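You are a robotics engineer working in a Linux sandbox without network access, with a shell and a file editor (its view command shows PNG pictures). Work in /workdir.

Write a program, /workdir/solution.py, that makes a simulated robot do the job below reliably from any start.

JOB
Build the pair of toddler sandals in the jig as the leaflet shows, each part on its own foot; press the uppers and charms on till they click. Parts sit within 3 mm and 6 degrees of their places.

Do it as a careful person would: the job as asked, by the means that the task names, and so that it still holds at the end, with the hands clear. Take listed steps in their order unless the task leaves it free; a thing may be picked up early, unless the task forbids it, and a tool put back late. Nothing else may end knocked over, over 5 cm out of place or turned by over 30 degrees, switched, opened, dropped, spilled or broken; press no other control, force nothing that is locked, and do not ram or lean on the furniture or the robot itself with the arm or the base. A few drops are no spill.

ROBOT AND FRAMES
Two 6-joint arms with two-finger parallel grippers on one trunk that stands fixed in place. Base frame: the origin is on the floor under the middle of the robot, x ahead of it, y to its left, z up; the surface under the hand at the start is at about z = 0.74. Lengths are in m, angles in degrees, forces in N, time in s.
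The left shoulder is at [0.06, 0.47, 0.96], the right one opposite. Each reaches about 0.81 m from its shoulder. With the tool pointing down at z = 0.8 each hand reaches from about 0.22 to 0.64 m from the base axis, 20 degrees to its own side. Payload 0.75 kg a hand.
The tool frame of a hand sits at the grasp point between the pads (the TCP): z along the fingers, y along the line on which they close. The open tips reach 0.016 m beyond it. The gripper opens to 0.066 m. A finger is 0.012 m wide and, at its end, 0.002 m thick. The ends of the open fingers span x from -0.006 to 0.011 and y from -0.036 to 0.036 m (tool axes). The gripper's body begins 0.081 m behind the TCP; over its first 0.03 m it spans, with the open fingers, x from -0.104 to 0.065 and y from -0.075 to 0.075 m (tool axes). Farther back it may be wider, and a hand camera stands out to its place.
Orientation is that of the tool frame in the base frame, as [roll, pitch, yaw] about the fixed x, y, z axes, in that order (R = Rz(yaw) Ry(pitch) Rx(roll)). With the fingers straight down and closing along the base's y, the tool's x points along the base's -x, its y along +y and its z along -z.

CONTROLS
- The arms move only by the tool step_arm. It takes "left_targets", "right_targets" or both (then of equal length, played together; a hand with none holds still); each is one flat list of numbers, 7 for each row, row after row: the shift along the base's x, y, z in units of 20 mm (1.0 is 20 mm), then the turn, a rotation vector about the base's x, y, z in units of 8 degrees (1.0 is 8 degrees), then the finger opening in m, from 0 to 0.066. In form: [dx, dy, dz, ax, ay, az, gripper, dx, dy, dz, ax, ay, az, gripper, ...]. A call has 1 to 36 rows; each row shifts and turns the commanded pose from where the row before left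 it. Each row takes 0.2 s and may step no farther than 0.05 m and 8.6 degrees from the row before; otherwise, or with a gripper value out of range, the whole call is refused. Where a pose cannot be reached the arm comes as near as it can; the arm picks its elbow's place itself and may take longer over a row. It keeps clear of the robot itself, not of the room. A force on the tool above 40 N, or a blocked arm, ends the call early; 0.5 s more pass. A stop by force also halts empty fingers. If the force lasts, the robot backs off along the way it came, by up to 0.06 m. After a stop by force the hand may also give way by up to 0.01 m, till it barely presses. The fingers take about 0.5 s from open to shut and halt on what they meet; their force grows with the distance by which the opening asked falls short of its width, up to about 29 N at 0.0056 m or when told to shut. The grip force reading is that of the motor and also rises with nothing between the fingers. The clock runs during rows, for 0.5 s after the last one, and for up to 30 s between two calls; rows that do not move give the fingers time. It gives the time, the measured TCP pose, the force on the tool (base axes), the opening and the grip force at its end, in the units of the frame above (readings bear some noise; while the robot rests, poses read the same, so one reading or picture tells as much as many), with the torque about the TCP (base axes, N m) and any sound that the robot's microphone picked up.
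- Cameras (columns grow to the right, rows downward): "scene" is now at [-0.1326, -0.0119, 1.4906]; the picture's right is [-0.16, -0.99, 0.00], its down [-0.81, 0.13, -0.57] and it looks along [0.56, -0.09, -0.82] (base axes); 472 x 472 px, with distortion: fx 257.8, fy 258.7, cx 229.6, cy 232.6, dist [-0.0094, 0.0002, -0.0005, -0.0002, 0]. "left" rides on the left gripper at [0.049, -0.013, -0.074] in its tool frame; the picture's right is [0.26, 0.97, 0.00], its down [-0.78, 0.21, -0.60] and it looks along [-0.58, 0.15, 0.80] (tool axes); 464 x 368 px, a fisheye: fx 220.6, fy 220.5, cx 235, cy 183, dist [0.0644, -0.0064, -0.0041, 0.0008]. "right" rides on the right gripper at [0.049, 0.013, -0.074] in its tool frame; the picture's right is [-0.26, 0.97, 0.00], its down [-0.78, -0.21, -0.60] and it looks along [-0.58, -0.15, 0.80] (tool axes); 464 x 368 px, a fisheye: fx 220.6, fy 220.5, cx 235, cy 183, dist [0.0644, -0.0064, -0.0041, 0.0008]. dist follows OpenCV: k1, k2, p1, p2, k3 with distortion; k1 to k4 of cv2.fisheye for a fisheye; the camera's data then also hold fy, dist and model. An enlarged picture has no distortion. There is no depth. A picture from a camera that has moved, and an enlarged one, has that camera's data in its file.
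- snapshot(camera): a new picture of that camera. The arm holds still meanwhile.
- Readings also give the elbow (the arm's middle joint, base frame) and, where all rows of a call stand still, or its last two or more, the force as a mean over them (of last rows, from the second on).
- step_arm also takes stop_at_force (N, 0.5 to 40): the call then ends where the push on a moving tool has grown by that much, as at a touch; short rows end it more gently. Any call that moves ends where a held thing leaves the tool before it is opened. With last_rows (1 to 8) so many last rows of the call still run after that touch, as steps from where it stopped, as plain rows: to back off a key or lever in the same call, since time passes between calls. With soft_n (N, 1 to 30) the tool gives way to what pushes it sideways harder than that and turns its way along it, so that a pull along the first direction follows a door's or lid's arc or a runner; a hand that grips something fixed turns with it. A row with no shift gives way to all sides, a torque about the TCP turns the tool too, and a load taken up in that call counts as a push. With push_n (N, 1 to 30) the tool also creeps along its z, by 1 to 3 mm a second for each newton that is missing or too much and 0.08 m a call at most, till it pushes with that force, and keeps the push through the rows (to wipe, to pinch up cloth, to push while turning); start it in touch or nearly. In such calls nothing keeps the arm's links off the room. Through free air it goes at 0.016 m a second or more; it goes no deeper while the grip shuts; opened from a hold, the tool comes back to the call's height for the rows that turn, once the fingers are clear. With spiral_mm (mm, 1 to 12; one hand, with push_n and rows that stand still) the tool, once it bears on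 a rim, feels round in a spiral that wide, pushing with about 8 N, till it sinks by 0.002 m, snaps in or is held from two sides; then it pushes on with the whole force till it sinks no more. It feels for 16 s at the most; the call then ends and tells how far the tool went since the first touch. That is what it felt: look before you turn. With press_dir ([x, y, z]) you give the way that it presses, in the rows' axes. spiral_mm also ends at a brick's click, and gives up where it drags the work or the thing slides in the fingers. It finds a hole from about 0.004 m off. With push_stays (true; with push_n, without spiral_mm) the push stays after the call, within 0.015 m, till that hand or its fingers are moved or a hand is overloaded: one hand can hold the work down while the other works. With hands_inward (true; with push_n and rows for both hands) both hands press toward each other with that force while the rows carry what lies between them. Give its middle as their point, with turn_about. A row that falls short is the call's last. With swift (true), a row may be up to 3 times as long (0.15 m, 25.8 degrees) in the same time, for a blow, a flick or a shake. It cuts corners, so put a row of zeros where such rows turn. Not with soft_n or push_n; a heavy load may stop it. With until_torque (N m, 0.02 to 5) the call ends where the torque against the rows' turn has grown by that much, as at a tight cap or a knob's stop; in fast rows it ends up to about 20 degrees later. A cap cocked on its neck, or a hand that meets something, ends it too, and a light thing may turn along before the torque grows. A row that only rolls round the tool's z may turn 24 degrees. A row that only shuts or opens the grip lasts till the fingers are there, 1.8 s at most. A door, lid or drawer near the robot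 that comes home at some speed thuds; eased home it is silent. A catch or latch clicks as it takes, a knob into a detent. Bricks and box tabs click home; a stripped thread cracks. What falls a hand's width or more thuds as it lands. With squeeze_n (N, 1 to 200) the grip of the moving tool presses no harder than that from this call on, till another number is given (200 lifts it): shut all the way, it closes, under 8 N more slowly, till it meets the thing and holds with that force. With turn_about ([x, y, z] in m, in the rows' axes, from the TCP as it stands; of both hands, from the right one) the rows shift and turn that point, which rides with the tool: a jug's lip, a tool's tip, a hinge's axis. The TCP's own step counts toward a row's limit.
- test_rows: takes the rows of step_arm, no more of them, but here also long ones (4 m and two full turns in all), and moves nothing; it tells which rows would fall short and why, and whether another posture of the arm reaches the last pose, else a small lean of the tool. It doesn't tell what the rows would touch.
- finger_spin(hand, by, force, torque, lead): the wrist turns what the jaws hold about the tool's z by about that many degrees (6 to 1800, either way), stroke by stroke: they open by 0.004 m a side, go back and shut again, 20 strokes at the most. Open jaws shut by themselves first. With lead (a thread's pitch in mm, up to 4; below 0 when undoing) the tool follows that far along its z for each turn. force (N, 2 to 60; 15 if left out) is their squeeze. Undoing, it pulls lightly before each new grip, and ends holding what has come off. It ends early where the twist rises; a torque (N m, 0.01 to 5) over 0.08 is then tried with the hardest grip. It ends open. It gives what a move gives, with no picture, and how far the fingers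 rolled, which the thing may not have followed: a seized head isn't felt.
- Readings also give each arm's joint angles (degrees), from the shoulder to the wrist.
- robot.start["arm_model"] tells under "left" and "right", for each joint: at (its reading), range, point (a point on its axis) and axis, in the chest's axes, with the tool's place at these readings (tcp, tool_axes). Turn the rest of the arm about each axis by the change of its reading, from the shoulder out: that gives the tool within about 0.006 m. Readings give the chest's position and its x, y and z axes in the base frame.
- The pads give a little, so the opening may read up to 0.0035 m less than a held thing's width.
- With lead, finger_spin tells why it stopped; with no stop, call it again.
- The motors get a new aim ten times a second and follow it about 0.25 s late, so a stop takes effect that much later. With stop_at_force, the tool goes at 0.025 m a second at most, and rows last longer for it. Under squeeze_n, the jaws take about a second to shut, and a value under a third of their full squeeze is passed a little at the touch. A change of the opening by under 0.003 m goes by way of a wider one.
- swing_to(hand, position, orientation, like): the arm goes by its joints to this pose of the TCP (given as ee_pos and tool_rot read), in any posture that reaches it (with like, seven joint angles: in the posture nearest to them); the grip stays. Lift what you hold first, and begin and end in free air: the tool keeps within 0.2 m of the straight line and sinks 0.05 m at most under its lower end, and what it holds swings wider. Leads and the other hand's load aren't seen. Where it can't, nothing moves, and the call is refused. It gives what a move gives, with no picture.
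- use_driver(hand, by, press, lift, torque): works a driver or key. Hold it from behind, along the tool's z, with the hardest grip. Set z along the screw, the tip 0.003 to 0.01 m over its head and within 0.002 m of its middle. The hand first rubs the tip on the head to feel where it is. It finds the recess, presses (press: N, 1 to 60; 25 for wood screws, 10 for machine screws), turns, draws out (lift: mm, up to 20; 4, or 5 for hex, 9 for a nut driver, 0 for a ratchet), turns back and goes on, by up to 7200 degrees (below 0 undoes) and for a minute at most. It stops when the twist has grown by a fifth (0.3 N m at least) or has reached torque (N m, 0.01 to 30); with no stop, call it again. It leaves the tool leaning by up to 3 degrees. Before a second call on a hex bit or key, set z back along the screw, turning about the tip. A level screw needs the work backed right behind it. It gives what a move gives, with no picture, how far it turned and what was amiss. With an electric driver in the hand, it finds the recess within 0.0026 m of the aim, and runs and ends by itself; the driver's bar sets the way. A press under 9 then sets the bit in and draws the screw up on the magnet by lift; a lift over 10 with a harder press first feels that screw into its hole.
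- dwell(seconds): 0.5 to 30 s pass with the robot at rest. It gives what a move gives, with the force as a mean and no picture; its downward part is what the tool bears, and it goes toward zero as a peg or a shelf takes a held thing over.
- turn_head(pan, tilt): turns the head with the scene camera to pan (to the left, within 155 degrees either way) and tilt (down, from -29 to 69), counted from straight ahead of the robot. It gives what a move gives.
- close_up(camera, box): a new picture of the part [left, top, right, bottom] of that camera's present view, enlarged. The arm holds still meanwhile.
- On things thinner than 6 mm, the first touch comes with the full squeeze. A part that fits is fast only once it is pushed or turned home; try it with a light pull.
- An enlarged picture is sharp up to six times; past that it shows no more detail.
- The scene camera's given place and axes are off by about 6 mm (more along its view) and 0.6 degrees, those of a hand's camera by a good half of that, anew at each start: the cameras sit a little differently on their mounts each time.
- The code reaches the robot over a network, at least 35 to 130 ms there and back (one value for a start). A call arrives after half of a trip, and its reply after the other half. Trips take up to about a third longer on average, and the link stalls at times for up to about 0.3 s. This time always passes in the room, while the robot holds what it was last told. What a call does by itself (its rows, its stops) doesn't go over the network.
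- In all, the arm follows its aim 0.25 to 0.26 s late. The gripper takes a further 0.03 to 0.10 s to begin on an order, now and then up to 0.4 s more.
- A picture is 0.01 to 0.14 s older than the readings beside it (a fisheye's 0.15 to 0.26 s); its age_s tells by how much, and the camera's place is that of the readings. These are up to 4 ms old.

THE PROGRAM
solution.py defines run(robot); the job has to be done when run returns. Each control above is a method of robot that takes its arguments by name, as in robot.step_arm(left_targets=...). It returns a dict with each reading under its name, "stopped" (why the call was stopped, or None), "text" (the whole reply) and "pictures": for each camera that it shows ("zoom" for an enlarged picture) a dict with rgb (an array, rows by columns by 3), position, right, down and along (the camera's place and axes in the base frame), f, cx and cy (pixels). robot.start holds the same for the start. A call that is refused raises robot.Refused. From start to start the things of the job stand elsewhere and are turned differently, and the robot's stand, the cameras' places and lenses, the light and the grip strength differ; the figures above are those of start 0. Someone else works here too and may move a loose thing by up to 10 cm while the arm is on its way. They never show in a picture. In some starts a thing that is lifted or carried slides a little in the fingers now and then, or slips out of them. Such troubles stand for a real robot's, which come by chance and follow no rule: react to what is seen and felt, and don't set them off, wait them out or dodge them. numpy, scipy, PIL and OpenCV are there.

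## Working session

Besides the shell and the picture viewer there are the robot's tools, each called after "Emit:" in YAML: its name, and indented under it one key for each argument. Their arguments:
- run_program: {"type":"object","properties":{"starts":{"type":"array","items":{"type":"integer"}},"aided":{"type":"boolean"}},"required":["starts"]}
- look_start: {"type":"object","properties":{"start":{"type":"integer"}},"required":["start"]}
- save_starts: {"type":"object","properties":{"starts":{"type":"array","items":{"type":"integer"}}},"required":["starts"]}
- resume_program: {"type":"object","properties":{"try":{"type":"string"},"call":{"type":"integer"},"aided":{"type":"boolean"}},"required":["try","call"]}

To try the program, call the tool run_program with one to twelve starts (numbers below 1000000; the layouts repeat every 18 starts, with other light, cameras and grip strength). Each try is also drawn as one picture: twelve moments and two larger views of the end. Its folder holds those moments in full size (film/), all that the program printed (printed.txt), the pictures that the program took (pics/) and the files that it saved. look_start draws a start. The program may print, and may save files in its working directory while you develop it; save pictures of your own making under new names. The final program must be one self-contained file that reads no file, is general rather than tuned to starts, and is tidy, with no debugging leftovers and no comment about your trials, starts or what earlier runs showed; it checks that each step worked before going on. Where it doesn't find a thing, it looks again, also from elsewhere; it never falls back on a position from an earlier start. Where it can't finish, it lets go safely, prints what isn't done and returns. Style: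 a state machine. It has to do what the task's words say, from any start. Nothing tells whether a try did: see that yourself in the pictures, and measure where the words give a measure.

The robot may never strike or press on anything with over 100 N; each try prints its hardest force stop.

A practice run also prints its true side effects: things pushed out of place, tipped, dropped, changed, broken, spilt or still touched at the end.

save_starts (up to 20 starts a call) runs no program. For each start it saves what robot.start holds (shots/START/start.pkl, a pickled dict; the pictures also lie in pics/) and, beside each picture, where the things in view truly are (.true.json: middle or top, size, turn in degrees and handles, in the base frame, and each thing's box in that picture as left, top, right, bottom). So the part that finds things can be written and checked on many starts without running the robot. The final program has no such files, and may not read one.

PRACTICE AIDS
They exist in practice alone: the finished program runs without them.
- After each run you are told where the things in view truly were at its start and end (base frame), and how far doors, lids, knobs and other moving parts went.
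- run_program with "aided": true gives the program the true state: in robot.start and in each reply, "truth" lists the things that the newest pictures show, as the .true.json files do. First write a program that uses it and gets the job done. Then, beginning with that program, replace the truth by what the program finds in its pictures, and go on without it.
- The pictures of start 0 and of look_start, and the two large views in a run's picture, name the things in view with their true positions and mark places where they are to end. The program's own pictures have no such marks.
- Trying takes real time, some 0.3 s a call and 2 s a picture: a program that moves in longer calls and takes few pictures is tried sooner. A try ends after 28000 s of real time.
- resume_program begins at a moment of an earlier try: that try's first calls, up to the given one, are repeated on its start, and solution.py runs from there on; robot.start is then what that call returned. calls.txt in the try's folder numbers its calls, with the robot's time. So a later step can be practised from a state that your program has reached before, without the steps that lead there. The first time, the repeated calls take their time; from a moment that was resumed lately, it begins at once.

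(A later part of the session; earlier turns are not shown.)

```bash
cd /workdir && ls && ls dev src && cat dev/replay.py && wc -l src/*
```

```text
dev
pics
runs
shots
solution.py
src
start0
dev:
base.py
bundle.py
data.py
ed.py
exp1.py
exp10.py
exp2.py
exp3.py
exp4.py
exp5.py
exp6.py
exp7.py
exp8.py
exp9.py
exp_a.py
exp_b.py
exp_c.py
exp_d.py
exp_drop.py
exp_e.py
final_v1.py
fingerfit.py
harness.py
lay
lg.sh
lib.py
lk.py
mk.py
mont.py
order.py
params_b2.json
plot.py
replay.py
runbundle.py
runbundle2.py
sab1.py
src_bak1
src_bak10
src_bak11
src_bak2
src_bak3
src_bak4
src_bak5
src_bak6
src_bak7
src_bak8
src_bak9
st.py
survey.py
t_cush.py
t_cush2.py
t_cush3.py
t_fric.py
t_look.py
t_oval.py
t_oval2.py
t_oval3.py
t_oval4.py
t_oval5.py
t_oval6.py
t_oval7.py
t_oval8.py
t_oval9.py
t_plan.py
t_right.py
t_right2.py
t_rim.py
t_rim2.py
t_rim3.py
t_slide.py
t_state.py
t_survey.py
t_survey2.py
tidy.py
vc.py
vl.py
vp.py

src:
10_geometry.py
20_mesh.py
30_shapes.py
40_vision.py
45_find.py
50_kinematics.py
60_bench.py
70_arm.py
80_plan.py
90_job.py
params.json
# replay.py RUN [back-off picture numbers] : runs the program's vision on a try's own pictures, with an ideal arm
import sys
exec(open('/workdir/dev/lib.py').read())
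exec(open('/workdir/dev/harness.py').read().split('LIMIT=2300')[0]); LIMIT=9e9; STOP_AFTER=ORDER=None
RUN=sys.argv[1]; BACK=set(map(int,sys.argv[2:])); os.makedirs(f'/workdir/runs/{RUN}/replay',exist_ok=True); os.chdir(f'/workdir/runs/{RUN}/replay')
FILES=sorted(glob.glob(f'/workdir/runs/{RUN}/pics/*.png'),key=lambda f:int(f.split('/')[-1].split('_')[0]))
num=lambda f:int(f.split('/')[-1].split('_')[0]); cam=lambda f:f.split('_')[-1][:-4]
time.sleep=lambda t:None
class End(Exception): pass
class Fake:
    class Refused(Exception): pass
    def __init__(s):
        s.queue=[f for f in FILES if num(f)]; s.calls=0; s.time=0; s.truth=None
        s.start=dict(pictures={cam(f):load(f) for f in FILES if not num(f)})
    def turn_head(s,**k): return {}
    def next(s,camera,zoom):
        while s.queue:
            f=s.queue[0]; d=load(f); head=d['position'][2]>1.4
            if cam(f)==('zoom' if zoom else camera) and head==(camera=='scene'):
                s.queue.pop(0); s.calls=num(f); return dict(pictures={cam(f):d})
            if cam(f)=='zoom' and head: print('REPLAY skips',num(f)); s.queue.pop(0); continue
            raise End(f'wanted {camera} {zoom}, next is {f}')
        raise End('no more pictures')
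    def snapshot(s,camera): return s.next(camera,False)
    def close_up(s,camera,box): return s.next(camera,True)
    def head_next(s): return s.queue and load(s.queue[0])['position'][2]>1.4
R=Fake(); NOMINAL={}
st0=pickle.load(open('/workdir/shots/0/start.pkl','rb'))
class Arm(Arm):
    def __init__(s,robot,hand,ear):
        T0=read_pose(st0,hand); m=inverse(T0)@Picture(st0['pictures'][hand]).stated
        T=Picture(robot.start['pictures'][hand]).stated@inverse(m)
        robot.start.update({hand+'_ee_pos':T[:3,3],hand+'_tool_rot':Rotation.from_matrix(T[:3,:3]).as_euler('xyz',degrees=True),hand+'_joint angles':st0[hand+'_joint angles'],hand+'_width':WIDEST,hand+'_wrist_force':[0,0,0],hand+'_grasp_force':0})
        super().__init__(robot,hand,ear)
    def swing(s,T): s.q=joints_at(s.side,T); s.command=T; s.width=s.width if s.held else s.opening
    def send(s,commands,swift=False,**k): pass
    def follow(s,path,swift=False):
        if not leeway(path[-1])>0.7: raise OutOfReach('a joint would pass its end')
        s.q=np.array(path[-1]); s.width=s.width if s.held else s.opening
        if s.held and swift is False and R.head_next() and job.now=='grasp' or s.held and swift and R.head_next(): s.width=0; raise Mishap('replayed slip')
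    def grip(s,opening,squeeze=200):
        s.opening=float(np.clip(opening,0,WIDEST)); s.width=job.leg.grasp.width-0.0003 if opening==0 else s.opening
    def press(s,force):
        if job.now=='press' and not s.ear.clicked: s.ear.clicked=True; s.ear.holding+=1
class RJob(DevJob):
    now=None
    def insert(s): return s.back_off if R.calls in BACK else DevJob.insert(s)
    def grasp(s): s.now='grasp'; r=DevJob.grasp(s); s.now=None; return r
    def press(s): s.now='press'; r=DevJob.press(s); s.now=None; return r
    def dump(s):
        b=s.bench; pickle.dump(dict(parts=[(p.kind,p.foot,p.state,p.T) for p in [b.jig]+b.parts],arms=[(a.errors,a.mount) for a in s.arms]),open(f'state{R.calls:04d}.pkl','wb'))
        print('      stack',' '.join(f"{p.foot}{p.kind[:4]}{np.round(s.off(inverse(b.jig.T@pose(np.array([(-1 if p.foot=='L' else 1)*S['jig'][3],S['jig'][4],S['jig'][2]+THICK*SOLES.index(p.kind)])*MM))@p.T),1)}" for p in b.parts if p.kind in SOLES and p.state=='placed'))
job=RJob(R); job.spy=R; job.t0=time.time()
try: job.run()
except End as e: print('END',e)
   101 src/10_geometry.py
   109 src/20_mesh.py
   180 src/30_shapes.py
   316 src/40_vision.py
   269 src/45_find.py
    56 src/50_kinematics.py
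   243 src/60_bench.py
   260 src/70_arm.py
   451 src/80_plan.py
   695 src/90_job.py
     0 src/params.json
  2680 total
```

```bash
cd /workdir && cat src/90_job.py
```

```text
# ---------------------------------------------------------------- the job

# how far above the pose at which it is let go a part meets the pins, pegs, stud or rim that it has to pass
MOUTH = {'outsole': 0.009, 'midsole': 0.0228, 'footbed': 0.0148, **dict.fromkeys(UPPERS, 0.0068),
         **dict.fromkeys(CHARMS, 0.005), **dict.fromkeys(CUSHIONS, 0.0026)}
MOST_TRIES, MOST_MISHAPS = 24, 20


def hold_doubt(part, hold):
    """How far a picture may correct the pose of a part between the fingers. A small one hardly shows its depth and tilt."""
    if part.small:
        return np.diag(spread(2, 0.1, 0.1, 3 if part.kind in CUSHIONS else 15) ** 2)
    axes = block_diag(hold[:3, :3].T, hold[:3, :3].T)
    return axes @ np.diag(np.r_[3 * MM, 0.7 * MM, 2 * MM, np.radians([1.5, 3, 2 if part.kind in SOLES else 6])] ** 2) @ axes.T


def parking(arm):
    return pose((0.26, 0.62 * arm.side, 1.05), turn('y', 180))


class Job:
    """The state machine. Each state is a method that returns the next one, or None at the end."""

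    def __init__(self, robot):
        self.robot, self.bench, self.ear = robot, Bench(robot), Ear()
        self.arms = [Arm(robot, hand, self.ear) for hand in SIDES]
        self.part = self.leg = self.arm = None
        self.spots = []  # where a lost part is still to be looked for
        self.nudge = None  # the move that a cushion still has to make
        self.taken_at = None  # the tool's pose where it took the part up
        self.pressed_again = []
        self.unchecked = False  # the part hasn't been looked at since it was last touched
        self.mishaps, self.unsure = 0, False

    def run(self):
        state = self.prepare
        while state:
            try:
                state = state()
            except (Mishap, self.robot.Refused, ValueError) as mishap:
                print('stopped:', mishap)
                isinstance(mishap, ValueError) and traceback.print_exc(file=sys.stdout)  #LOG
                if isinstance(mishap, OutOfReach) and self.leg:
                    self.part.shunned.append((self.leg.arm, self.leg.grasp))
                self.mishaps += 1
                state = self.recover if self.mishaps < MOST_MISHAPS else self.give_up if self.mishaps < MOST_MISHAPS + 3 else None
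        undone = [p.name for p in self.bench.parts if p.state != 'placed']
        if self.unsure:
            undone.append('a part that popped may not have clicked again')
        print('not done: ' + ', '.join(undone) if undone else 'both sandals are built')

    # -- seeing

    def look(self, arm, focus=None, close=False):
        """Places the hand among the things round it by a picture, and finds how it holds its load.

        Gives the closest picture that it took, and the hand's pose."""
        view = arm.snapshot()
        expected = eye, _, doubt = arm.expect()
        parts = [p for p in self.bench.known() if p is self.bench.jig or np.linalg.norm(p.middle() - eye[:3, 3]) < 0.2 + p.mesh.radius]
        bodies = {p: Body(p.mesh, p.T, p.doubt(p is focus)) for p in parts}
        if arm.held:
            bodies[arm.held] = Body(arm.held.mesh, arm.hold, arm.hold_doubt, carried=True)
        subject = arm.held or focus
        scene = [*bodies.values(), arm.fingers()]
        sigma = np.sqrt(np.diag(doubt))
        blur = 220 * (sigma[:3].max() / 0.15 + sigma[3:].max())
        if blur > 3.5:
            eye = aim(view, eye, [Body(b.mesh, b.T, carried=b.carried, mute=b.carried) for b in scene], int(min(3 * blur, 70)))
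        eye, covariance = fit([view], eye, doubt, scene, (14, 9, 6, 4, 2.5) if blur > 3.5 else (7, 4, 2.5))
        pictures = [view]
        if subject in bodies:
            body = bodies[subject]
            if close or subject.small:
                middle = apply(eye, body.middle()) if body.carried else body.middle()
                pictures.append(arm.zoom(view, eye, middle, min(subject.mesh.radius + 0.016, 0.07)))
            others = [Body(b.mesh, b.T, carried=b.carried, mute=True) for b in scene if b is not body]
            searched = True
            if body.carried and body.support < 0.55:
                refind_held(pictures, eye, body, others)
            elif subject.state == 'loose' and subject.kind not in SOLES and (not subject.examined or body.support < 0.55):
                subject = self.examine(pictures[-1], eye, subject, bodies, others)
            else:
                searched = False
            if searched or len(pictures) > 1:
                eye, covariance = fit(pictures, eye, doubt, scene, (10, 7, 4, 2.5))
            carrier = eye if body.carried else np.eye(4)
            if subject.kind in CUSHIONS and subject.state != 'placed' and tilt_of(carrier @ body.T) < 8:
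                traced, share = trace_cushion(pictures[-1], eye, subject.kind, carrier @ body.T, arm.fingers())
                if share > 0.35:
                    body.T = inverse(carrier) @ traced
        self.log_look(arm, pictures, expected, eye, bodies, subject, blur)  #LOG
        if subject not in bodies or bodies[subject].carried or bodies[subject].support > 0.4:
            arm.learn(expected, eye, covariance)
        for part, body in bodies.items():
            part.support = body.support
            if body.support > 0.4 and body.carried:
                arm.hold = body.T
            elif body.support > 0.4:
                part.T = body.T
        return pictures[-1], eye

    def examine(self, picture, eye, part, bodies, others):
        """Tells afresh from close by how a part lies and which foot it is for; gives the part that it turns out to be."""
        body = bodies[part]
        twins = [part] + [p for p in self.bench.known() if p.kind == part.kind and p.shape != part.shape and not (p.examined or part.fallen)]
        terrain = Terrain(self.bench, without=[part]) if part.fallen else None
        found = {p: identify(picture, eye, *p.shape, body.middle(), 0.012, others, terrain) for p in twins}
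        best = max(twins, key=lambda p: found[p].score + 0.03 * (p is part) if found[p] else 0)
        self.log('examine', part.name, {p.name: b and (round(b.score, 2), b.askew, round(tilt_of(b.T))) for p, b in found.items()}, found[best] and self.off(inverse(part.T) @ found[best].T))  #LOG
        if found[best] is None or found[best].support < 0.4:
            return part
        if best is not part:
            part.T = best.T
            bodies.pop(best, None)
            bodies[best] = bodies.pop(part)
        T = found[best].T
        if best.fallen and best.kind in CHARMS and (face_down(picture, eye, T) if tilt_of(T) < 45 else T[:3, 2] @ best.T[:3, 2] < 0):
            T = T @ pose(UP * THICK * MM, turn('y', 180))  # its outline doesn't tell its face from its back
        best.T, best.askew, best.examined = T, found[best].askew, True
        body.__init__(best.mesh, best.T, best.doubt(True))
        return best

    # -- moving

    def travel(self, arm, T):
        """Takes a hand through free air, in an arc that clears what stands on the table; gently where it carries a part."""
        terrain = Terrain(self.bench)
        hand = np.r_[HAND_BODY, fingers_at(arm.opening)[::5]]
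        if arm.held:
            hand = np.r_[hand, apply(arm.hold, arm.held.mesh.cloud(4 * MM)[0])]
        start, end = arm.q, arm.joints_for(T)
        if not leeway(end) > 0.7:
            raise OutOfReach('a pose is out of reach')
        n = int(max(np.abs(end - start) / ((5, 5, 5, 10, 10, 12) if arm.held else (9, 9, 9, 16, 16, 18)))) + 3
        shares = np.linspace(0, 1, n + 1)
        shares = (shares + (1 - np.cos(np.pi * shares)) / 2) / 2
        direct = start + shares[:, None] * (end - start)
        tools = np.array([tool_at(arm.side, q) for q in direct])
        best, least = direct, np.inf
        for back, rise in [(0, 0), (0, 0.02), (0, 0.05), (0.04, 0.02), (0.04, 0.06), (0, 0.1), (0.09, 0.04), (0.09, 0.1), (0.15, 0.1)]:
            arc = tools.copy()
            arc[:, :3, 3] += np.sqrt(np.abs(np.sin(np.pi * shares)))[:, None] * (-back, 0, rise)
            path = joints_at(arm.side, arc)
            if ((path > LOWEST - 4) & (path < HIGHEST + 2.5)).all():
                room = np.array([terrain.headroom(apply(arm.true_at(q), hand), 12) for q in path])
                lacking = np.clip(np.clip(min(room[0], room[-1]), 0.012, 0.03) - 0.002 - room[1:-1], 0, 0.05).sum()
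                if lacking < least:
                    best, least = path, lacking
                if not lacking:
                    break
        if least:  #LOG
            self.log('travel', arm.hand, n, 'lacking', round(least, 3), np.round(room, 3))  #LOG
        arm.lag = np.zeros(6)
        arm.follow([*best[1:], end], swift=True)
        distance, angle = gap(arm.tool(), T)
        if distance > 0.025 or angle > 3:
            raise Mishap('the hand has not got where it was sent')

    def park(self, arm):
        if not arm.parked:
            self.arm = arm
            arm.opening = WIDEST
            self.travel(arm, parking(arm))
            arm.parked = True

    def use(self, arm):
        for other in self.arms:
            if other is not arm:
                self.park(other)
        self.arm, arm.parked = arm, False

    def reach(self, plan, opening):
        """Brings a hand over a planned touch; tells whether there is one."""
        if plan:
            arm, tool, _ = plan
            self.use(arm)
            arm.opening = opening
            self.travel(arm, above(tool, HOVER))
        return bool(plan)

    def peek(self, point):
        """Brings a hand's camera over a point; tells whether one can get there."""
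        spots = [(np.r_[point[:2], TABLE + 0.055] - (back, 0, 0), 40 * back) for back in (0, 0.04, 0.08)]
        return self.reach(plan_touch(self.bench, self.arms, spots), WIDEST)

    # -- keeping track

    def target(self):
        """The tool's pose at which the part in the hand is where this leg ends."""
        goal = self.leg.goal
        if self.leg.final:
            goal = min(self.bench.seats(self.part), key=lambda T: gap(T, self.leg.goal)[1])
        return goal @ inverse(self.arm.hold)

    def height(self):
        """How far the hand is above the end of this leg."""
        return self.arm.over(self.target())

    def held_as_planned(self):
        if self.arm.width < 0.5 * self.leg.grasp.width:
            raise Mishap('the hand is empty')
        distance, angle = gap(self.leg.grasp.T, inverse(self.arm.hold))
        return distance < 0.004 and angle < 7 and self.arm.reaches(self.target())

    def gone_in(self):
        mouth = MOUTH[self.part.kind]
        return self.ear.clicked or self.height() < mouth - min(0.003, 0.6 * mouth)

    def all_fast(self):
        """Tells whether the part in the hand has clicked, and nothing has come undone."""
        return self.ear.clicked and self.ear.holding > len(self.bench.fastened())

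    def come_undone(self):
        """After a pop that no snap has made good: the next fastened part to press again, the nearest first."""
        fastened = self.bench.fastened()
        if self.ear.holding < len(fastened):
            suspects = [p for p in fastened if p not in self.pressed_again]
            if suspects:
                near = (self.pressed_again or [self.part])[0].last_seen
                self.pressed_again.append(min(suspects, key=lambda p: np.linalg.norm((p.T[:3, 3] - near)[:2]) + 0.01 * p.small))
                return self.pressed_again[-1]
            self.unsure = True
        self.ear.holding, self.pressed_again = len(fastened), []
        return None

    def clears(self, poses, reach):
        """Turns to a loose part that crowds the present one at some poses, with a leg that takes it away; tells whether there is one."""
        points = np.concatenate([apply(T, self.part.mesh.cloud(8 * MM)[0]) for T in poses])
        for other in self.bench.crowding(self.part, points, reach):
            self.bench.blocked = list(points[::10])
            self.leg = plan_righting(self.bench, self.arms, other)
            self.log('CLEAR', other.name, self.leg and self.leg.route)  #LOG
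            if self.leg:
                self.part, other.last_seen = other, other.middle()
                return True
        return False

    def unhand(self):
        """Notes that the part has left the hand where this leg ends."""
        part, arm = self.part, self.arm
        T = self.target() @ arm.hold
        part.T, part.state = (self.bench.seat_near(part, T), 'placed') if self.leg.final else (T, 'loose')
        part.fallen = part.askew = not self.leg.final and (part.askew or not self.leg.upright())
        part.examined, part.last_seen, arm.held = not part.fallen, part.T[:3, 3], None
        self.unchecked = True

    # -- states: getting ready

    def prepare(self):
        for arm in self.arms:
            self.arm = arm
            arm.swing(pose((0.33, 0.40 * arm.side, 0.93), turn('y', 180)))
            arm.calibrate()
            arm.opening = WIDEST
            arm.swing(parking(arm))
            arm.parked = True
        return self.survey

    def survey(self):
        views = (0, 52), (0, 42), (15, 58), (-15, 58)
        return self.orient if any(self.bench.survey(pan, tilt) for pan, tilt in views) else None

    def orient(self):
        """Each hand looks at the jig, to learn how far its readings are off."""
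        for arm in self.arms:
            self.use(arm)
            x, y = self.bench.jig.T[:2, 3]
            for height, heading in ((0.16, -25), (0.11, -60)):
                R = turn('z', 180 + heading * arm.side) @ turn('y', 200)
                self.travel(arm, pose((x - 0.05, y * 0.5 + 0.1 * arm.side, TABLE + height), R))
                self.look(arm)
        return self.choose

    def choose(self):
        """Takes up the leaflet's next step and plans the first leg of its part's way."""
        self.part = part = self.come_undone() or self.bench.due()
        if part is None or part.state == 'loose' and part.tries >= MOST_TRIES:
            return self.finish
        part.tries += 1
        if part.T is None or self.bench.blocked:
            return self.search
        part.last_seen = part.middle()
        if part.state == 'loose' and part.misses > 1 and self.clears([part.T], 0.006):  # another part may hide it
            return self.approach
        self.leg = plan_righting(self.bench, self.arms, part) if part.toppled() else Route(self.bench, self.arms, part).first_leg()
        self.log('CHOOSE', part.name, self.leg and self.leg.route)  #LOG
        return self.approach if self.leg else self.choose if part.state == 'placed' else self.make_way

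    def make_way(self):
        """There is no way for the part. Where loose parts are to blame, one of them is laid elsewhere first."""
        part = self.part
        if part.toppled():
            stops = [part.T]
        else:
            leg = Route(self.bench, self.arms, part, ignored=self.bench.loose()).first_leg()
            stops = leg.stops if leg else []
< truncated lines 300-381 >
...  """Sets the fingertips on something at a pose, and makes a move (in the room's axes) while they bear on it."""
        arm = self.arm
        arm.settle(above(tool, 0.008), 1.2 * MM)
        arm.lower(tool, 0.005)
        arm.press(force)
        self.log('stroke', arm.force, (arm.tool() - tool)[:3, 3] / MM)  #LOG
        start = arm.tool()
        arm.rub([blend(start, move @ start, min(share, 1)) for share in np.linspace(0, 1.2, 19)[1:]], force)
        self.log('stroked', arm.force, (arm.tool() - tool)[:3, 3] / MM, yaw_of(arm.tool() @ inverse(start)), yaw_of(move))  #LOG

    # -- states: picking up

    def approach(self):
        part, leg = self.part, self.leg
        self.use(leg.arm)
        arm, planned = self.arm, part.T
        arm.opening = leg.wide
        self.travel(arm, above(part.T @ leg.grasp.T, HOVER))
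        self.look(arm, part)
        distance, angle = gap(planned, part.T)
        if distance > 0.008 or angle > 8:
            return self.choose
        return self.grasp if part.support > 0.4 else self.lose

    def grasp(self):
        part, leg, arm = self.part, self.leg, self.arm
        height, planned = 0.022 if part.kind in UPPERS else 0.012, part.T
        arm.line(above(part.T @ leg.grasp.T, height))
        self.look(arm, part)
        distance, angle = gap(planned, part.T)
        if part.support < 0.4 or distance > 0.008 or angle > 20:
            arm.rise(HOVER - height)
            return self.lose if part.support < 0.4 else self.choose
        tool = part.T @ leg.grasp.T
        if arm.miss(above(tool, height)) > 1.2 * MM:
            arm.settle(above(tool, height), 1.2 * MM)
        arm.settle(tool, 1.2 * MM, height_counts=1.4 if part.kind in CUSHIONS else 0.5)
        if part.kind in CUSHIONS and arm.over(tool) > 0.5 * MM:  # a pinch on its rounded upper edge would shoot it off
            arm.line(above(tool, -0.4 * MM))
        self.log('at grasp', round(arm.over(tool) / MM, 1), self.off(inverse(tool) @ arm.tool()), arm.force)  #LOG
        arm.hold, self.taken_at = inverse(arm.tool()) @ part.T, arm.tool()
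        if not leg.upright():
            part.shunned.append((arm, leg.grasp))
        if part.kind in CUSHIONS:
            arm.grip(0, squeeze=6)
        arm.grip(0)
        self.log('gripped', arm.width, round(leg.grasp.width, 4), arm.reply[arm.hand + '_grasp_force'])  #LOG
        if abs(arm.width - leg.grasp.width) > min(0.004, 0.75 * leg.grasp.width):
            arm.grip(leg.wide)
            arm.rise(HOVER)
            return self.lose
        self.ear.clicked = part.state == 'placed'
        arm.held, part.state, arm.hold_doubt = part, 'held', hold_doubt(part, arm.hold)
        if self.ear.clicked:
            return self.press
        arm.rise(HOVER)
        return self.carry

    # -- states: putting down

    def carry(self):
        arm = self.arm
        self.travel(arm, above(self.target(), HOVER))
        self.look(arm)
        if not self.held_as_planned():
            return self.replan
        return self.align if self.leg.final else self.set_down

    def replan(self):
        """The part has shifted in the fingers or doesn't go home: plans its way anew, or lays it down as it can."""
        part, arm = self.part, self.arm
        part.tries += 1
        if self.leg.failures > 1 or part.tries > 7:
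            part.shunned.append((arm, self.leg.grasp))
        grasp, leg = Grasp(inverse(arm.hold), arm.width), None
        if part.tries < MOST_TRIES and self.leg.upright() and part is self.bench.due():
            leg = Route(self.bench, self.arms, part, (arm, grasp)).first_leg()
        if leg is None and part.tries < MOST_TRIES + 4:
            terrain = Terrain(self.bench)
            leg = lay_down(terrain, arm, part, grasp, lies_in(part, grasp, np.inf), open_spots(self.bench, terrain, part))
        self.log('REPLAN', leg and leg.route)  #LOG
        self.leg = leg or self.leg
        return self.carry if leg else self.put_back

    def set_down(self):
        """Lowers the part onto the table. Where something is in the way, it is taken elsewhere."""
        arm, target = self.arm, self.target()
        arm.line(above(target, 0.008))
        if self.height() < 0.018:
            arm.line(target, step=0.004)
            if self.height() > 0.003:
                arm.press(5)
        self.log('set down', (arm.tool() - target)[:3, 3] / MM, arm.force)  #LOG
        if self.height() < 0.006:
            return self.release
        self.bench.blocked.append(apply(self.leg.goal, self.part.mesh.middle))
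        arm.rise(HOVER)
        return self.replan

    def put_back(self):
        """Lowers a part for which there is no way on to where it was taken up, and lets go."""
        arm, part = self.arm, self.part
        self.travel(arm, above(self.taken_at, HOVER))
        room = Terrain(self.bench).headroom(apply(arm.tool() @ arm.hold, part.mesh.vertices), 1)
        arm.lower(above(arm.tool(), -min(room, HOVER)), 0.01)
        arm.grip(arm.width + 0.01)
        part.state, part.fallen, part.T, part.last_seen, arm.held = 'loose', True, None, arm.tool()[:3, 3], None
        arm.rise(HOVER)
        return self.search

    def align(self):
        arm, mouth = self.arm, MOUTH[self.part.kind]
        arm.line(above(self.target(), mouth + 0.004))
        self.look(arm, close=True)
        if not self.held_as_planned():
            arm.rise(HOVER)
            return self.replan
        arm.settle(above(self.target(), mouth + 0.002), 0.7 * MM)
        return self.insert

    def insert(self):
        """Lowers the part past what it has to pass, and feels for the way where it doesn't go in."""
        arm, kind = self.arm, self.part.kind
        mouth = MOUTH[kind]
        for radius in np.array([0, 2, 3.2]) * MM * (1 + 0.3 * min(self.leg.failures, 1)):
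            target = self.target()
            if kind in CUSHIONS and not radius:  # its hole is too shallow to tell by feel that it missed
                arm.line(above(target, mouth - MM), step=0.003)
                continue
            if radius:
                arm.wiggle(target, radius, 3.5, until=None if kind in CUSHIONS else self.gone_in)
                self.log('wiggled', (arm.tool() - above(target, mouth))[:3, 3] / MM, arm.force, self.ear.clicked)  #LOG
                if self.gone_in() and kind not in CUSHIONS:
                    found = shifted(target, 0.6 * (arm.tool() - target)[:3, 3] * (1, 1, 0))
                    arm.hold = inverse(found) @ target @ arm.hold
            if not self.ear.clicked:
                arm.line(above(self.target(), max(mouth - 0.006, -0.002)), step=0.003)
                self.log('probed', (arm.tool() - above(target, mouth))[:3, 3] / MM, arm.force, self.ear.clicked)  #LOG
            if self.gone_in():
                return self.press if kind in CLICKING else self.lay
        return self.back_off

    def lay(self):
        """Takes a sole or a cushion the rest of the way down."""
        arm, target = self.arm, self.target()
        arm.lower(target, 0.009)
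        self.log('lowered', (arm.tool() - target)[:3, 3] / MM, arm.force)  #LOG
        if self.part.kind in CUSHIONS:
            return self.square
        arm.press(6)
        if self.height() > 0.002:
            arm.wiggle(target, 1.5 * MM, 6, until=lambda: self.height() < 0.0015)
        self.log('press 6', (arm.tool() - target)[:3, 3] / MM, arm.force)  #LOG
        if self.height() > 0.007:
            return self.back_off
        arm.press(2)
        return self.release

    def square(self):
        """Turns back a cushion that the hole's wall has turned between the fingers."""
        arm = self.arm
        self.look(arm)
        self.log('SQUARE', yaw_of(self.target() @ inverse(arm.tool())), (arm.tool() - self.target())[:3, 3] / MM)  #LOG
        if abs(yaw_of(self.target() @ inverse(arm.tool()))) > 2:
            arm.line(self.target(), step=0.004)
            self.log('squared', yaw_of(self.target() @ inverse(arm.tool())), (arm.tool() - self.target())[:3, 3] / MM, arm.force)  #LOG
        return self.release

    def press(self):
        """Presses an upper or a charm on, harder and harder, till it clicks."""
        arm, target = self.arm, self.target()
        for force in (5, 10, 16, 22):
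            if force == 16 and not self.ear.clicked:
                arm.wiggle(target, 1.5 * MM, 7, until=lambda: self.ear.clicked)
            if not self.all_fast():
                arm.press(force)
                self.log('press', force, (arm.tool() - target)[:3, 3] / MM, arm.force, arm.width, self.ear.clicked, self.ear.holding)  #LOG
        if not self.ear.clicked:
            return self.back_off
        # an upper that has popped under its charm clicks again when the opening fingers come down on it
        arm.press(12 if self.part.kind in CHARMS and not self.all_fast() else 4)
        return self.release

    def back_off(self):
        """The part doesn't go home: lifts it off for a new look, and the second time for another hold."""
        arm, leg = self.arm, self.leg
        self.part.tries += 1
        leg.failures += 1
        self.log('BACK OFF', leg.failures)  #LOG
        arm.line(above(self.target(), HOVER), step=0.008)
        return self.carry if leg.failures < 2 else self.replan

    def release(self):
        self.unhand()
        self.arm.grip(self.leg.ajar)
        self.arm.rise(HOVER)
        return self.inspect

    # -- states: checking

    def inspect(self):
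        """Looks at the part that was let go. One that isn't home counts as loose again."""
        part, self.unchecked = self.part, False
        if self.arm.parked and not self.peek(part.middle()):
            part.state = 'loose'
            return self.lose
        seat = part.T
        picture, eye = self.look(self.arm, part, close=True)
        off = inverse(seat) @ part.T
        self.log('INSPECT', part.name, part.state, self.off(off), round(part.support, 2), self.ear.clicked, self.ear.holding)  #LOG
        if part.state == 'loose':
            return self.choose if part.support > 0.4 else self.lose
        if part.kind in CUSHIONS:
            seat = self.bench.seat_near(part, seat)
            hole, rim, side = overlap(picture, eye, part.kind, seat)
            traced, share = trace_sunk(picture, eye, part.kind, seat, self.arm.fingers())
            yaw = wrap(yaw_of(inverse(seat) @ traced), 180)
            caught = rim > 0.05 or share < 0.3 or gap(seat, traced)[0] > 1.8 * MM
            self.log('overlap', round(hole, 2), round(rim, 2), side, 'yaw', round(yaw, 1), round(share, 2), gap(seat, traced)[0] / MM, self.vs_truth(part, seat))  #LOG
            home, off = hole > 0.3, np.eye(4)
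            if home and (caught or abs(yaw) > 4.5) and part.faults < 12:
                twist_back = seat @ flat(0, 0, 0, np.clip(-1.5 * yaw, -40, 40)) @ inverse(seat)
                twisting = abs(yaw) > 4.5 and (not caught or part.faults % 2)  # one that is wedged askew looks much like one that has caught
                part.T, self.nudge = seat, twist_back if twisting else pose(-0.003 * side)
                return self.tamp
        elif part.kind in SOLES:
            shift = apply(off, part.mesh.vertices) - part.mesh.vertices
            proud, aside, tolerance = shift[:, 2].max(), np.linalg.norm(shift[:, :2].mean(0)), (3.5 + 0.5 * part.faults) * MM
            home = part.support > 0.5 and max(proud, aside) < tolerance
            if not home and part.support > 0.7:
                part.faults += 1
                if aside < tolerance and part.faults % 2:
                    return self.pat
                part.state, part.askew = 'loose', True
                return self.choose
        else:
            home = self.ear.clicked
        if home:
            part.T, part.fallen, part.askew = seat @ flat(*off[:2, 3], 0, yaw_of(off)), False, False
            return self.choose
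        part.faults += 1
        part.state, part.fallen, part.T, self.spots = 'loose', True, None, [part.last_seen]
        return self.scout

    def pat(self):
        """Pushes down a sole that has stuck on its way, where it stands highest."""
        part, self.unchecked = self.part, True
        spots = apply(part.T, np.array([(0, y, THICK) for y in (64, 0, -22, -72)]) * MM)
        plan = plan_touch(self.bench, self.arms, [(spot, -spot[2] / MM) for spot in spots])
        part.T = self.bench.seat_near(part, part.T)
        if self.reach(plan, TOUCHING):
            arm, tool, still = plan
            self.stroke(tool, still, 10)
            arm.rise(HOVER)
            self.peek(part.middle())
        return self.inspect

    def tamp(self):
        """Rubs a cushion that has caught on the rim into its hole, or turns one that lies askew in it."""
        part, self.unchecked = self.part, True
        part.faults += 1
        twisting = bool(yaw_of(self.nudge))
        opening = TWISTING[part.kind] if twisting else TOUCHING
        top = apply(inverse(self.nudge) @ part.T, UP * THICK * MM)
        plan = plan_touch(self.bench, self.arms, [(top, 0)], lambda arm: [self.nudge], 0, opening)
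        if self.reach(plan, opening):
            arm, tool, _ = plan
            self.look(arm)
            self.stroke(tool, self.nudge, 15 if twisting else 5)
            if not twisting:
                arm.wiggle(self.nudge @ tool, 2.5 * MM, 5)
            arm.rise(HOVER)
            self.peek(part.middle())
        return self.inspect

    # -- states: endings

    def recover(self):
        """After a stop: rises, gives the arm a known command again and finds out what became of the part."""
        arm, part = self.arm, self.part
        if self.bench.jig.T is None:
            return self.prepare
        stop = arm.tool()
        if arm.held and self.ear.clicked:  # lifting it would pull the sandal out of the jig
            self.unhand()
            arm.grip(self.leg.ajar)
        with suppress(OutOfReach):
            arm.send([above(arm.command, height) for height in np.linspace(0.01, HOVER, 6)])
        if arm.held and arm.width < 0.5 * self.leg.grasp.width:
            placed = self.leg.final and np.linalg.norm((stop - self.target())[:2, 3]) < 0.015
            self.unhand()
            if not placed:
                part.state, part.fallen, part.T, part.last_seen = 'loose', True, None, stop[:3, 3]
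        arm.parked = False
        if arm.held:  # it stays over the table with its load
            arm.swing(tool_at(arm.side, arm.command_for(arm.q, 0)))
            self.bench.blocked.append(apply(self.leg.goal, part.mesh.middle))
            return self.replan
        self.park(arm)
        arm.swing(parking(arm))
        return self.inspect if self.unchecked and part.state == 'placed' else self.search

    def give_up(self):
        if self.arm.held:
            self.put_back()
        return self.finish

    def finish(self):
        for arm in self.arms:
            self.park(arm)
        return None


def run(robot):
    Job(robot).run()
```

```bash
cd /workdir && sed -n 298,384p src/90_job.py
```

```text
            leg = Route(self.bench, self.arms, part, ignored=self.bench.loose()).first_leg()
            stops = leg.stops if leg else []
        if stops and self.clears(stops, 0.02):
            return self.approach
        return self.lose if part.kind in UPPERS else self.drag

    # -- states: finding a part again

    def lose(self):
        """The part isn't where or as it was thought to be. When that happens again, it may have fallen."""
        part = self.part
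        if part.state == 'placed':
            return self.choose
        part.misses += 1
        part.T, part.fallen = None, part.fallen or part.misses > 1
        return self.search

    def search(self):
        bench, part = self.bench, self.part
        for arm in self.arms:
            self.park(arm)
        tiles = bench.tiles()
        bench.refresh(tiles)
        self.log('SEARCH missing', [p.name for p in self.bench.parts if p.T is None])  #LOG
        if part is None or part.T is not None:
            return self.choose
        self.spots = [point for tile, _ in tiles for point in bench.traces(tile, bench.eye, part)]
        self.spots += [part.last_seen] * (part.last_seen is not None)
        if part.misses > 2 or not self.spots:
            self.spots += [np.array([x, y, TABLE]) for y in np.linspace(-0.5, 0.5, 6) for x in (0.32, 0.55)]
        part.misses += 1
        return self.scout

    def scout(self):
        """Looks from close by for a part that may have fallen over, or onto something."""
        bench, part = self.bench, self.part
        if not self.spots:
            return self.choose
        self.log('SCOUT', part.name, self.spots[0], len(self.spots))  #LOG
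        if not self.peek(self.spots.pop(0)):
            return self.scout
        arm, radius = self.arm, part.mesh.radius
        view, eye = self.look(arm)
        for point in bench.traces(view, eye, part):
            picture = view if part.kind in SOLES else arm.zoom(view, eye, point, 1.7 * radius + 0.015)
            if part.kind in CUSHIONS and part.faults < 12 and self.found_in_hole(picture, eye, point):
                return self.inspect if self.peek(self.part.middle()) else self.choose
            others = bench.screens(point, 2 * radius + 0.04) + [arm.fingers()]
            body = identify(picture, eye, *part.shape, point, 0.01 + 0.7 * radius, others, Terrain(bench))
            self.log_scout(picture, eye, point, body)  #LOG
            twins = [p.middle() for p in bench.known() if p.kind == part.kind]
            if (body and body.score > max(0.55, 0.7 - 0.05 * part.misses)
                    and all(np.linalg.norm(body.middle() - twin) > 0.4 * radius for twin in twins)):
                part.T, part.askew, part.fallen, part.examined = body.T, body.askew, True, False
                return self.choose
        return self.scout

    def found_in_hole(self, picture, eye, point):
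        """Tells whether the lost cushion has fallen into its own hole, or into that of its twin, whose place it then takes."""
        part = self.part
        for twin in self.bench.parts:
            seat = self.bench.seat(twin) if twin.kind == part.kind and twin.state == 'loose' else None
            if seat is not None and np.linalg.norm((point - seat[:3, 3])[:2]) < 0.04 and overlap(picture, eye, part.kind, seat)[0] > 0.6:
                part.T, part.fallen = twin.T, twin.fallen
                twin.T, twin.state, twin.last_seen, self.part = seat, 'placed', seat[:3, 3], twin
                return True
        return False

    def drag(self):
        """Draws a flat part that no grasp reaches nearer, under the fingertips."""
        part, plan = self.part, plan_drag(self.bench, self.arms, self.part)
        planned = part.T
        if not self.reach(plan, TOUCHING):
            return self.approach if self.clears([part.T], 0.05) else self.lose
        arm, tool, pull = plan
        self.look(arm, part)
        if part.support > 0.4 and gap(planned, part.T)[0] < 0.008:
            self.stroke(part.T @ inverse(planned) @ tool, pull, 5)
            arm.rise(HOVER)
        part.T = None
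        return self.search

    def stroke(self, tool, move, force):
        """Sets the fingertips on something at a pose, and makes a move (in the room's axes) while they bear on it."""
        arm = self.arm
        arm.settle(above(tool, 0.008), 1.2 * MM)
        arm.lower(tool, 0.005)
```

```bash
cd /workdir && cat src/60_bench.py
```

```text
# ---------------------------------------------------------------- the bench and what lies on it

# the leaflet's steps in their order, and its charms: the foot and the upper that each one goes on
STEPS = ('outsole', 'midsole', 'ball cushion', 'heel cushion', 'footbed', 'toe cap', 'heel cup', 'strap')
CHARM_PLACES = {'clover': ('L', 'toe cap'), 'star': ('L', 'strap'), 'flower': ('R', 'toe cap'), 'heart': ('R', 'strap')}
SEARCH_ORDER = (('grey', ('jig',)), ('navy', ('toe cap', 'heel cup')), ('orange', ('strap',)), ('teal', ('footbed',)),
                ('cyan', UPPERS), ('brown', ('outsole',)), ('white', ('midsole',)), ('yellow', ('ball cushion', 'star')),
                ('purple', ('heel cushion',)), ('green', ('clover',)), ('pink', ('flower',)), ('red', ('heart',)))
CONFUSABLE = ({'teal', 'cyan'}, {'brown', 'orange'}, {'orange', 'red'}, {'red', 'pink'})


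class Part:
    """A thing of the job. T is its pose in the room, or None while that is not known."""

    def __init__(self, kind, foot):
        self.kind, self.foot = kind, foot
        self.shape = (kind, foot if foot in feet_of(kind) else 'L')
        self.mesh = mesh_for(*self.shape)
        self.name = kind if kind == 'jig' else {'L': 'left ', 'R': 'right '}[foot] + kind
        self.colours = {KINDS[kind][0], 'cyan'} if kind in UPPERS else {KINDS[kind][0]}
        self.small = self.mesh.radius < SMALL
        self.T, self.state, self.support = None, 'loose', 0.0
        self.examined = False  # a hand's camera has told its foot and its lie
        self.fallen = False  # it may lie in any way and on anything
        self.askew = False  # it doesn't lie level
        self.last_seen = None
        self.tries = self.misses = self.faults = 0
        self.shunned = []  # the holds in which it wouldn't stay or go home

    def middle(self):
        return apply(self.T, self.mesh.middle)

    def toppled(self):
        return tilt_of(self.T) > (8 if self.small else 30)

    def doubt(self, in_focus):
        """How far a new picture may correct its pose."""
        if self.kind == 'jig':
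            return None
        yaw = np.degrees(1 / (self.mesh.radius / MM))
        if self.state == 'placed':
            return flat_doubt(self.T, 1.5, 2 * yaw, 1.5, yaw) if in_focus else flat_doubt(self.T, 0.4, 0.4 * yaw)
        if in_focus:
            return flat_doubt(self.T, 3, 3 * yaw, 3, 2 * yaw) if self.askew else flat_doubt(self.T, 3, 3 * yaw)
        return flat_doubt(self.T, 1, yaw)


class Bench:
    """The table as the scene camera shows it."""

    def __init__(self, robot):
        self.robot = robot
        self.jig = Part('jig', 'L')
        self.parts = [Part(kind, foot) for kind in STEPS for foot in 'LR']
        self.parts += [Part(kind, foot) for kind, (foot, _) in CHARM_PLACES.items()]
        self.table = self.leaflet = None
        self.blocked = []  # points at which a part could not be set down

    def part(self, kind, foot):
        return next(p for p in self.parts if (p.kind, p.foot) == (kind, foot))

    def known(self):
        return [p for p in [self.jig] + self.parts if p.T is not None and p.state != 'held']

    def due(self):
        """The part whose turn it is."""
        return next((p for p in self.parts if p.state != 'placed'), None)

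    def loose(self):
        return [p for p in self.known() if p.state == 'loose' and p is not self.jig]

    def crowding(self, part, points, reach):
        """The other loose parts that lie beside or over some points of a part, within some reach; the nearest first."""
        others = [p for p in self.loose() if p is not part and p.middle()[2] > points[:, 2].min()]
        room = {p: np.linalg.norm(apply(p.T, p.mesh.cloud(4 * MM)[0])[:, None, :2] - points[:, :2], axis=2).min() for p in others}
        return sorted((p for p in others if room[p] < reach), key=room.get)

    def fastened(self):
        return [p for p in self.parts if p.state == 'placed' and p.kind in CLICKING]

    def screens(self, point, reach, without=None):
        """Bodies for the known things round a point, to tell what they hide."""
        return [Body(p.mesh, p.T, mute=True) for p in self.known()
                if p is not without and np.linalg.norm(p.middle() - point) < p.mesh.radius + reach]

    def furniture(self):
        """Outlines and heights of the robot's own stand and of the leaflet."""
        blocks = [(np.array([(-0.1, -1), (0.18, -1), (0.18, 1), (-0.1, 1)]), 0.83)]
        blocks += [(oval((SHOULDER[0], SHOULDER[1] * side), 0.11), 1.05) for side in SIDES.values()]
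        if self.leaflet is not None:
            a, b = self.leaflet
            along = (a - b) / np.linalg.norm(a - b)
            back = np.array([along[1], -along[0]])
            a, b = a + 0.012 * along - 0.008 * back, b - 0.012 * along - 0.008 * back
            blocks.append((np.array([a, b, b + 0.17 * back, a + 0.17 * back]), TABLE + 0.33))
        return blocks

    def seat(self, part):
        """Where a part belongs, given where the things that bear it are."""
        if part.kind in CHARMS:
            upper = self.part(CHARM_PLACES[part.kind][1], part.foot)
            return upper.T @ pose(UP * S[upper.kind + ' stud'][2] * MM)
        mirror = np.array([1 if part.foot == 'L' else -1, 1, 1]) * MM
        if part.kind == 'outsole':
            _, _, thick, foot_x, foot_y, _ = S['jig']
            return self.jig.T @ pose(mirror * (-foot_x, foot_y, thick))
        xy = {'ball cushion': S['ball hole'], 'heel cushion': S['heel hole'], 'toe cap': S['toe cap stud'],
              'strap': S['strap stud'], 'heel cup': pegs()[2].mean(0)}.get(part.kind, (0, 0))
        sole = 'footbed' if part.kind in UPPERS else 'outsole' if part.kind == 'midsole' else 'midsole'
        return self.part(sole, part.foot).T @ pose(mirror * (*xy[:2], 0 if part.kind in CUSHIONS else THICK))

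    def seats(self, part):
        """All poses at which a part may be let go over its seat. A cushion falls the rest of the way into its hole."""
        fall = 5.4 * MM if part.kind in CUSHIONS else 0
        return np.array([self.seat(part) @ flat(0, 0, fall, yaw) for yaw in range(0, 360, KINDS[part.kind][1])])

    def seat_near(self, part, T):
        return min((self.seat(part) @ flat(0, 0, 0, yaw) for yaw in range(0, 360, KINDS[part.kind][1])), key=lambda seat: gap(seat, T)[1])

    def overview(self, pan, tilt):
        """Turns the head and finds the table and the leaflet."""
        self.robot.turn_head(pan=pan, tilt=tilt)
        self.view = Picture(self.robot.snapshot(camera='scene')['pictures']['scene'])
        self.eye, self.view.mount = self.view.stated, np.eye(4)
        self.table, self.leaflet = find_furniture(self.view, self.eye)

    def zoom(self, point, half):
        """An enlarged picture of what lies within `half` of a point."""
        side = half * self.view.sharpness(self.eye, point)
        centre = np.clip(self.view.where(self.eye, point), side, self.view.size - side)
        reply = self.robot.close_up(camera='scene', box=np.r_[centre - side, centre + side].tolist())
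        picture = Picture(reply['pictures']['zoom'], self.view.gain)
        picture.mount = inverse(self.view.stated) @ picture.stated
        return picture

    def on_table(self, picture, eye):
        """The pixels that show the table's top or what lies on it, without the leaflet."""
        pixels = np.mgrid[:picture.size[1], :picture.size[0]][::-1].transpose(1, 2, 0)
        xy = picture.ground(eye, pixels[::4, ::4], TABLE + 0.005)[..., :2]
        inside = depth_inside(self.table, xy) > 0.008
        if self.leaflet is not None:
            inside &= depth_inside(np.r_[self.leaflet, self.leaflet[::-1] * 2 - (eye @ picture.mount)[:2, 3]], xy) < -0.015
        return cv2.resize(inside.astype(np.uint8), tuple(picture.size), interpolation=cv2.INTER_NEAREST) > 0

    def tiles(self, which=slice(None)):
        """Enlarged pictures that cover the table, each with the spot in its middle."""
        along = np.linspace(self.table[:, 1].min() + 0.17, self.table[:, 1].max() - 0.17, 4)
        spots = [np.array([self.table[:, 0].mean() - 0.06, y, TABLE]) for y in along[which]]
        return [(self.zoom(spot, 0.26), spot) for spot in spots]

    def refresh(self, tiles):
        """Searches for the loose parts that are missing or no longer where they were."""
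        self.blocked = []
        for part in self.loose():
            tile, _ = min(tiles, key=lambda tile: abs(tile[1][1] - part.middle()[1]))
            body = Body(part.mesh, part.T, part.doubt(True))
            fit([tile], self.eye, None, [body, *self.screens(body.middle(), 0.1, part)], (5, 3, 2.5), spacing=3)
            print('      refresh', part.name, round(body.support, 2), body.seen, np.round((body.T - part.T)[:2, 3] / MM, 1))  #LOG
            if body.support < 0.5:
                part.T = None
        self.search([p for p in self.parts if p.T is None], tiles)

    def traces(self, picture, eye, part):
        """Points at which a picture shows a colour of a part where nothing known has it; the largest patches first."""
        mask = np.zeros(picture.size[::-1], bool)
        for colour in part.colours:
            alike = {colour}.union(*(pair for pair in CONFUSABLE if colour in pair))
            bodies = [Body(p.mesh, p.T) for p in self.known() if p.colours & alike]
            mask |= (picture.colour_map(COLOUR[colour]) > 0.5) & ~outline_mask(picture, eye, bodies, 4)
        mask = cv2.morphologyEx((mask & self.on_table(picture, eye)).astype(np.uint8), cv2.MORPH_OPEN, np.ones((3, 3), np.uint8))
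        scale = part.mesh.radius * picture.sharpness(eye, picture.ground(eye, picture.centre, TABLE))
        return [picture.ground(eye, pixel, TABLE + part.mesh.middle[2]) for pixel in blobs(mask, 0.05 * scale ** 2)[:2]]

    def search(self, wanted, tiles):
        """Looks for some parts that lie upright on the table; gives the pictures in which it found them."""
        for part in wanted:
            part.T, part.examined, part.askew = None, False, False
        bodies = [Body(p.mesh, p.T, mute=True) for p in self.known()]
        free = [self.on_table(tile, self.eye) & ~outline_mask(tile, self.eye, bodies, 2) for tile, _ in tiles]
        sightings, pictures = [], []
        for colour, kinds in SEARCH_ORDER:
            parts = [p for p in wanted if p.kind in kinds]
            shapes = list(dict.fromkeys(p.shape for p in parts))
            for (tile, spot), unexplained in zip(tiles, free):
                mask = tile.colour_map(COLOUR[colour]) > 0.5
                for _ in range(6):
                    if sum(any(seen[s].score > 0.75 for s in shapes if s in seen) for seen in sightings) >= len(parts):
                        break
                    radius = min(p.mesh.radius for p in parts)
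                    scale = radius * tile.sharpness(self.eye, spot)
                    found = blobs(mask & unexplained, 0.12 * scale ** 2)
                    if not found:
                        break
                    mask &= cv2.circle(np.ones(mask.shape, np.uint8), tuple(map(int, found[0])), int(scale / 2), 0, -1) > 0
                    point = tile.ground(self.eye, found[0], TABLE + parts[0].mesh.middle[2])
                    picture = self.zoom(point, max(0.15, 1.5 * radius))
                    matches = self.matches(picture, shapes, point, 0.01 + 0.7 * radius, bodies)
                    if matches:
                        best = max(matches.values(), key=lambda body: body.score)
                        bodies.append(Body(best.mesh, best.T, mute=True))
                        sightings.append(matches)
                        pictures.append(picture)
                        for (other, _), pixels in zip(tiles, free):
                            pixels &= ~outline_mask(other, self.eye, [best], 3)
        scores = np.array([[seen[p.shape].score if p.shape in seen else 0 for seen in sightings] for p in wanted], ndmin=2)
        for i, j in zip(*linear_sum_assignment(scores, maximize=True)):
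            if scores[i, j] > 0.75 * wanted[i].fallen:
                wanted[i].T = sightings[j][wanted[i].shape].T
        self.sightings = sightings  #LOG
        return pictures

    def matches(self, picture, shapes, point, span, bodies):
        """Those of some shapes that fit the picture near a point, other than where something known lies."""
        near = [b for b in bodies if np.linalg.norm(b.middle() - point) < b.mesh.radius + 2 * span + 0.06]
        found = {shape: identify(picture, self.eye, *shape, point, span, near) for shape in shapes}
        return {shape: body for shape, body in found.items() if body and body.score > 0.5
                and all(np.linalg.norm(body.middle() - b.middle()) > 0.4 * min(b.mesh.radius, body.mesh.radius) for b in near)}

    def calibrate(self, pictures, reaches):
        """Sets the scene camera so that the parts, whose sizes are known, all lie on the table."""
        parts = self.known()
        poses = [flat(*p.T[:2, 3], TABLE, yaw_of(p.T)) for p in parts]
        bodies = [Body(p.mesh, T, flat_doubt(T, 20, 3)) for p, T in zip(parts, poses)]
        self.eye, _ = fit(pictures, self.eye, spread(4, 6, 0.6, 0.6), bodies, reaches, spacing=6)
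        for part, body in zip(parts, bodies):
            part.T = body.T
        self.table, self.leaflet = find_furniture(self.view, self.eye)
        return bodies

    def survey(self, pan, tilt):
        """Finds the table, the jig and the parts with the head turned one way; tells whether the jig is in view."""
        self.overview(pan, tilt)
        if self.table is None:
            return False
        pictures = self.search([self.jig], self.tiles(slice(1, 3))) or self.search([self.jig], self.tiles())
        if self.jig.T is None:
            return False
        self.calibrate(pictures, (12, 8, 5, 3, 2.5))
        pictures = self.search(self.parts, self.tiles())
        self.calibrate(pictures[::2], (4, 3, 2.5, 2.5))
        return True
```

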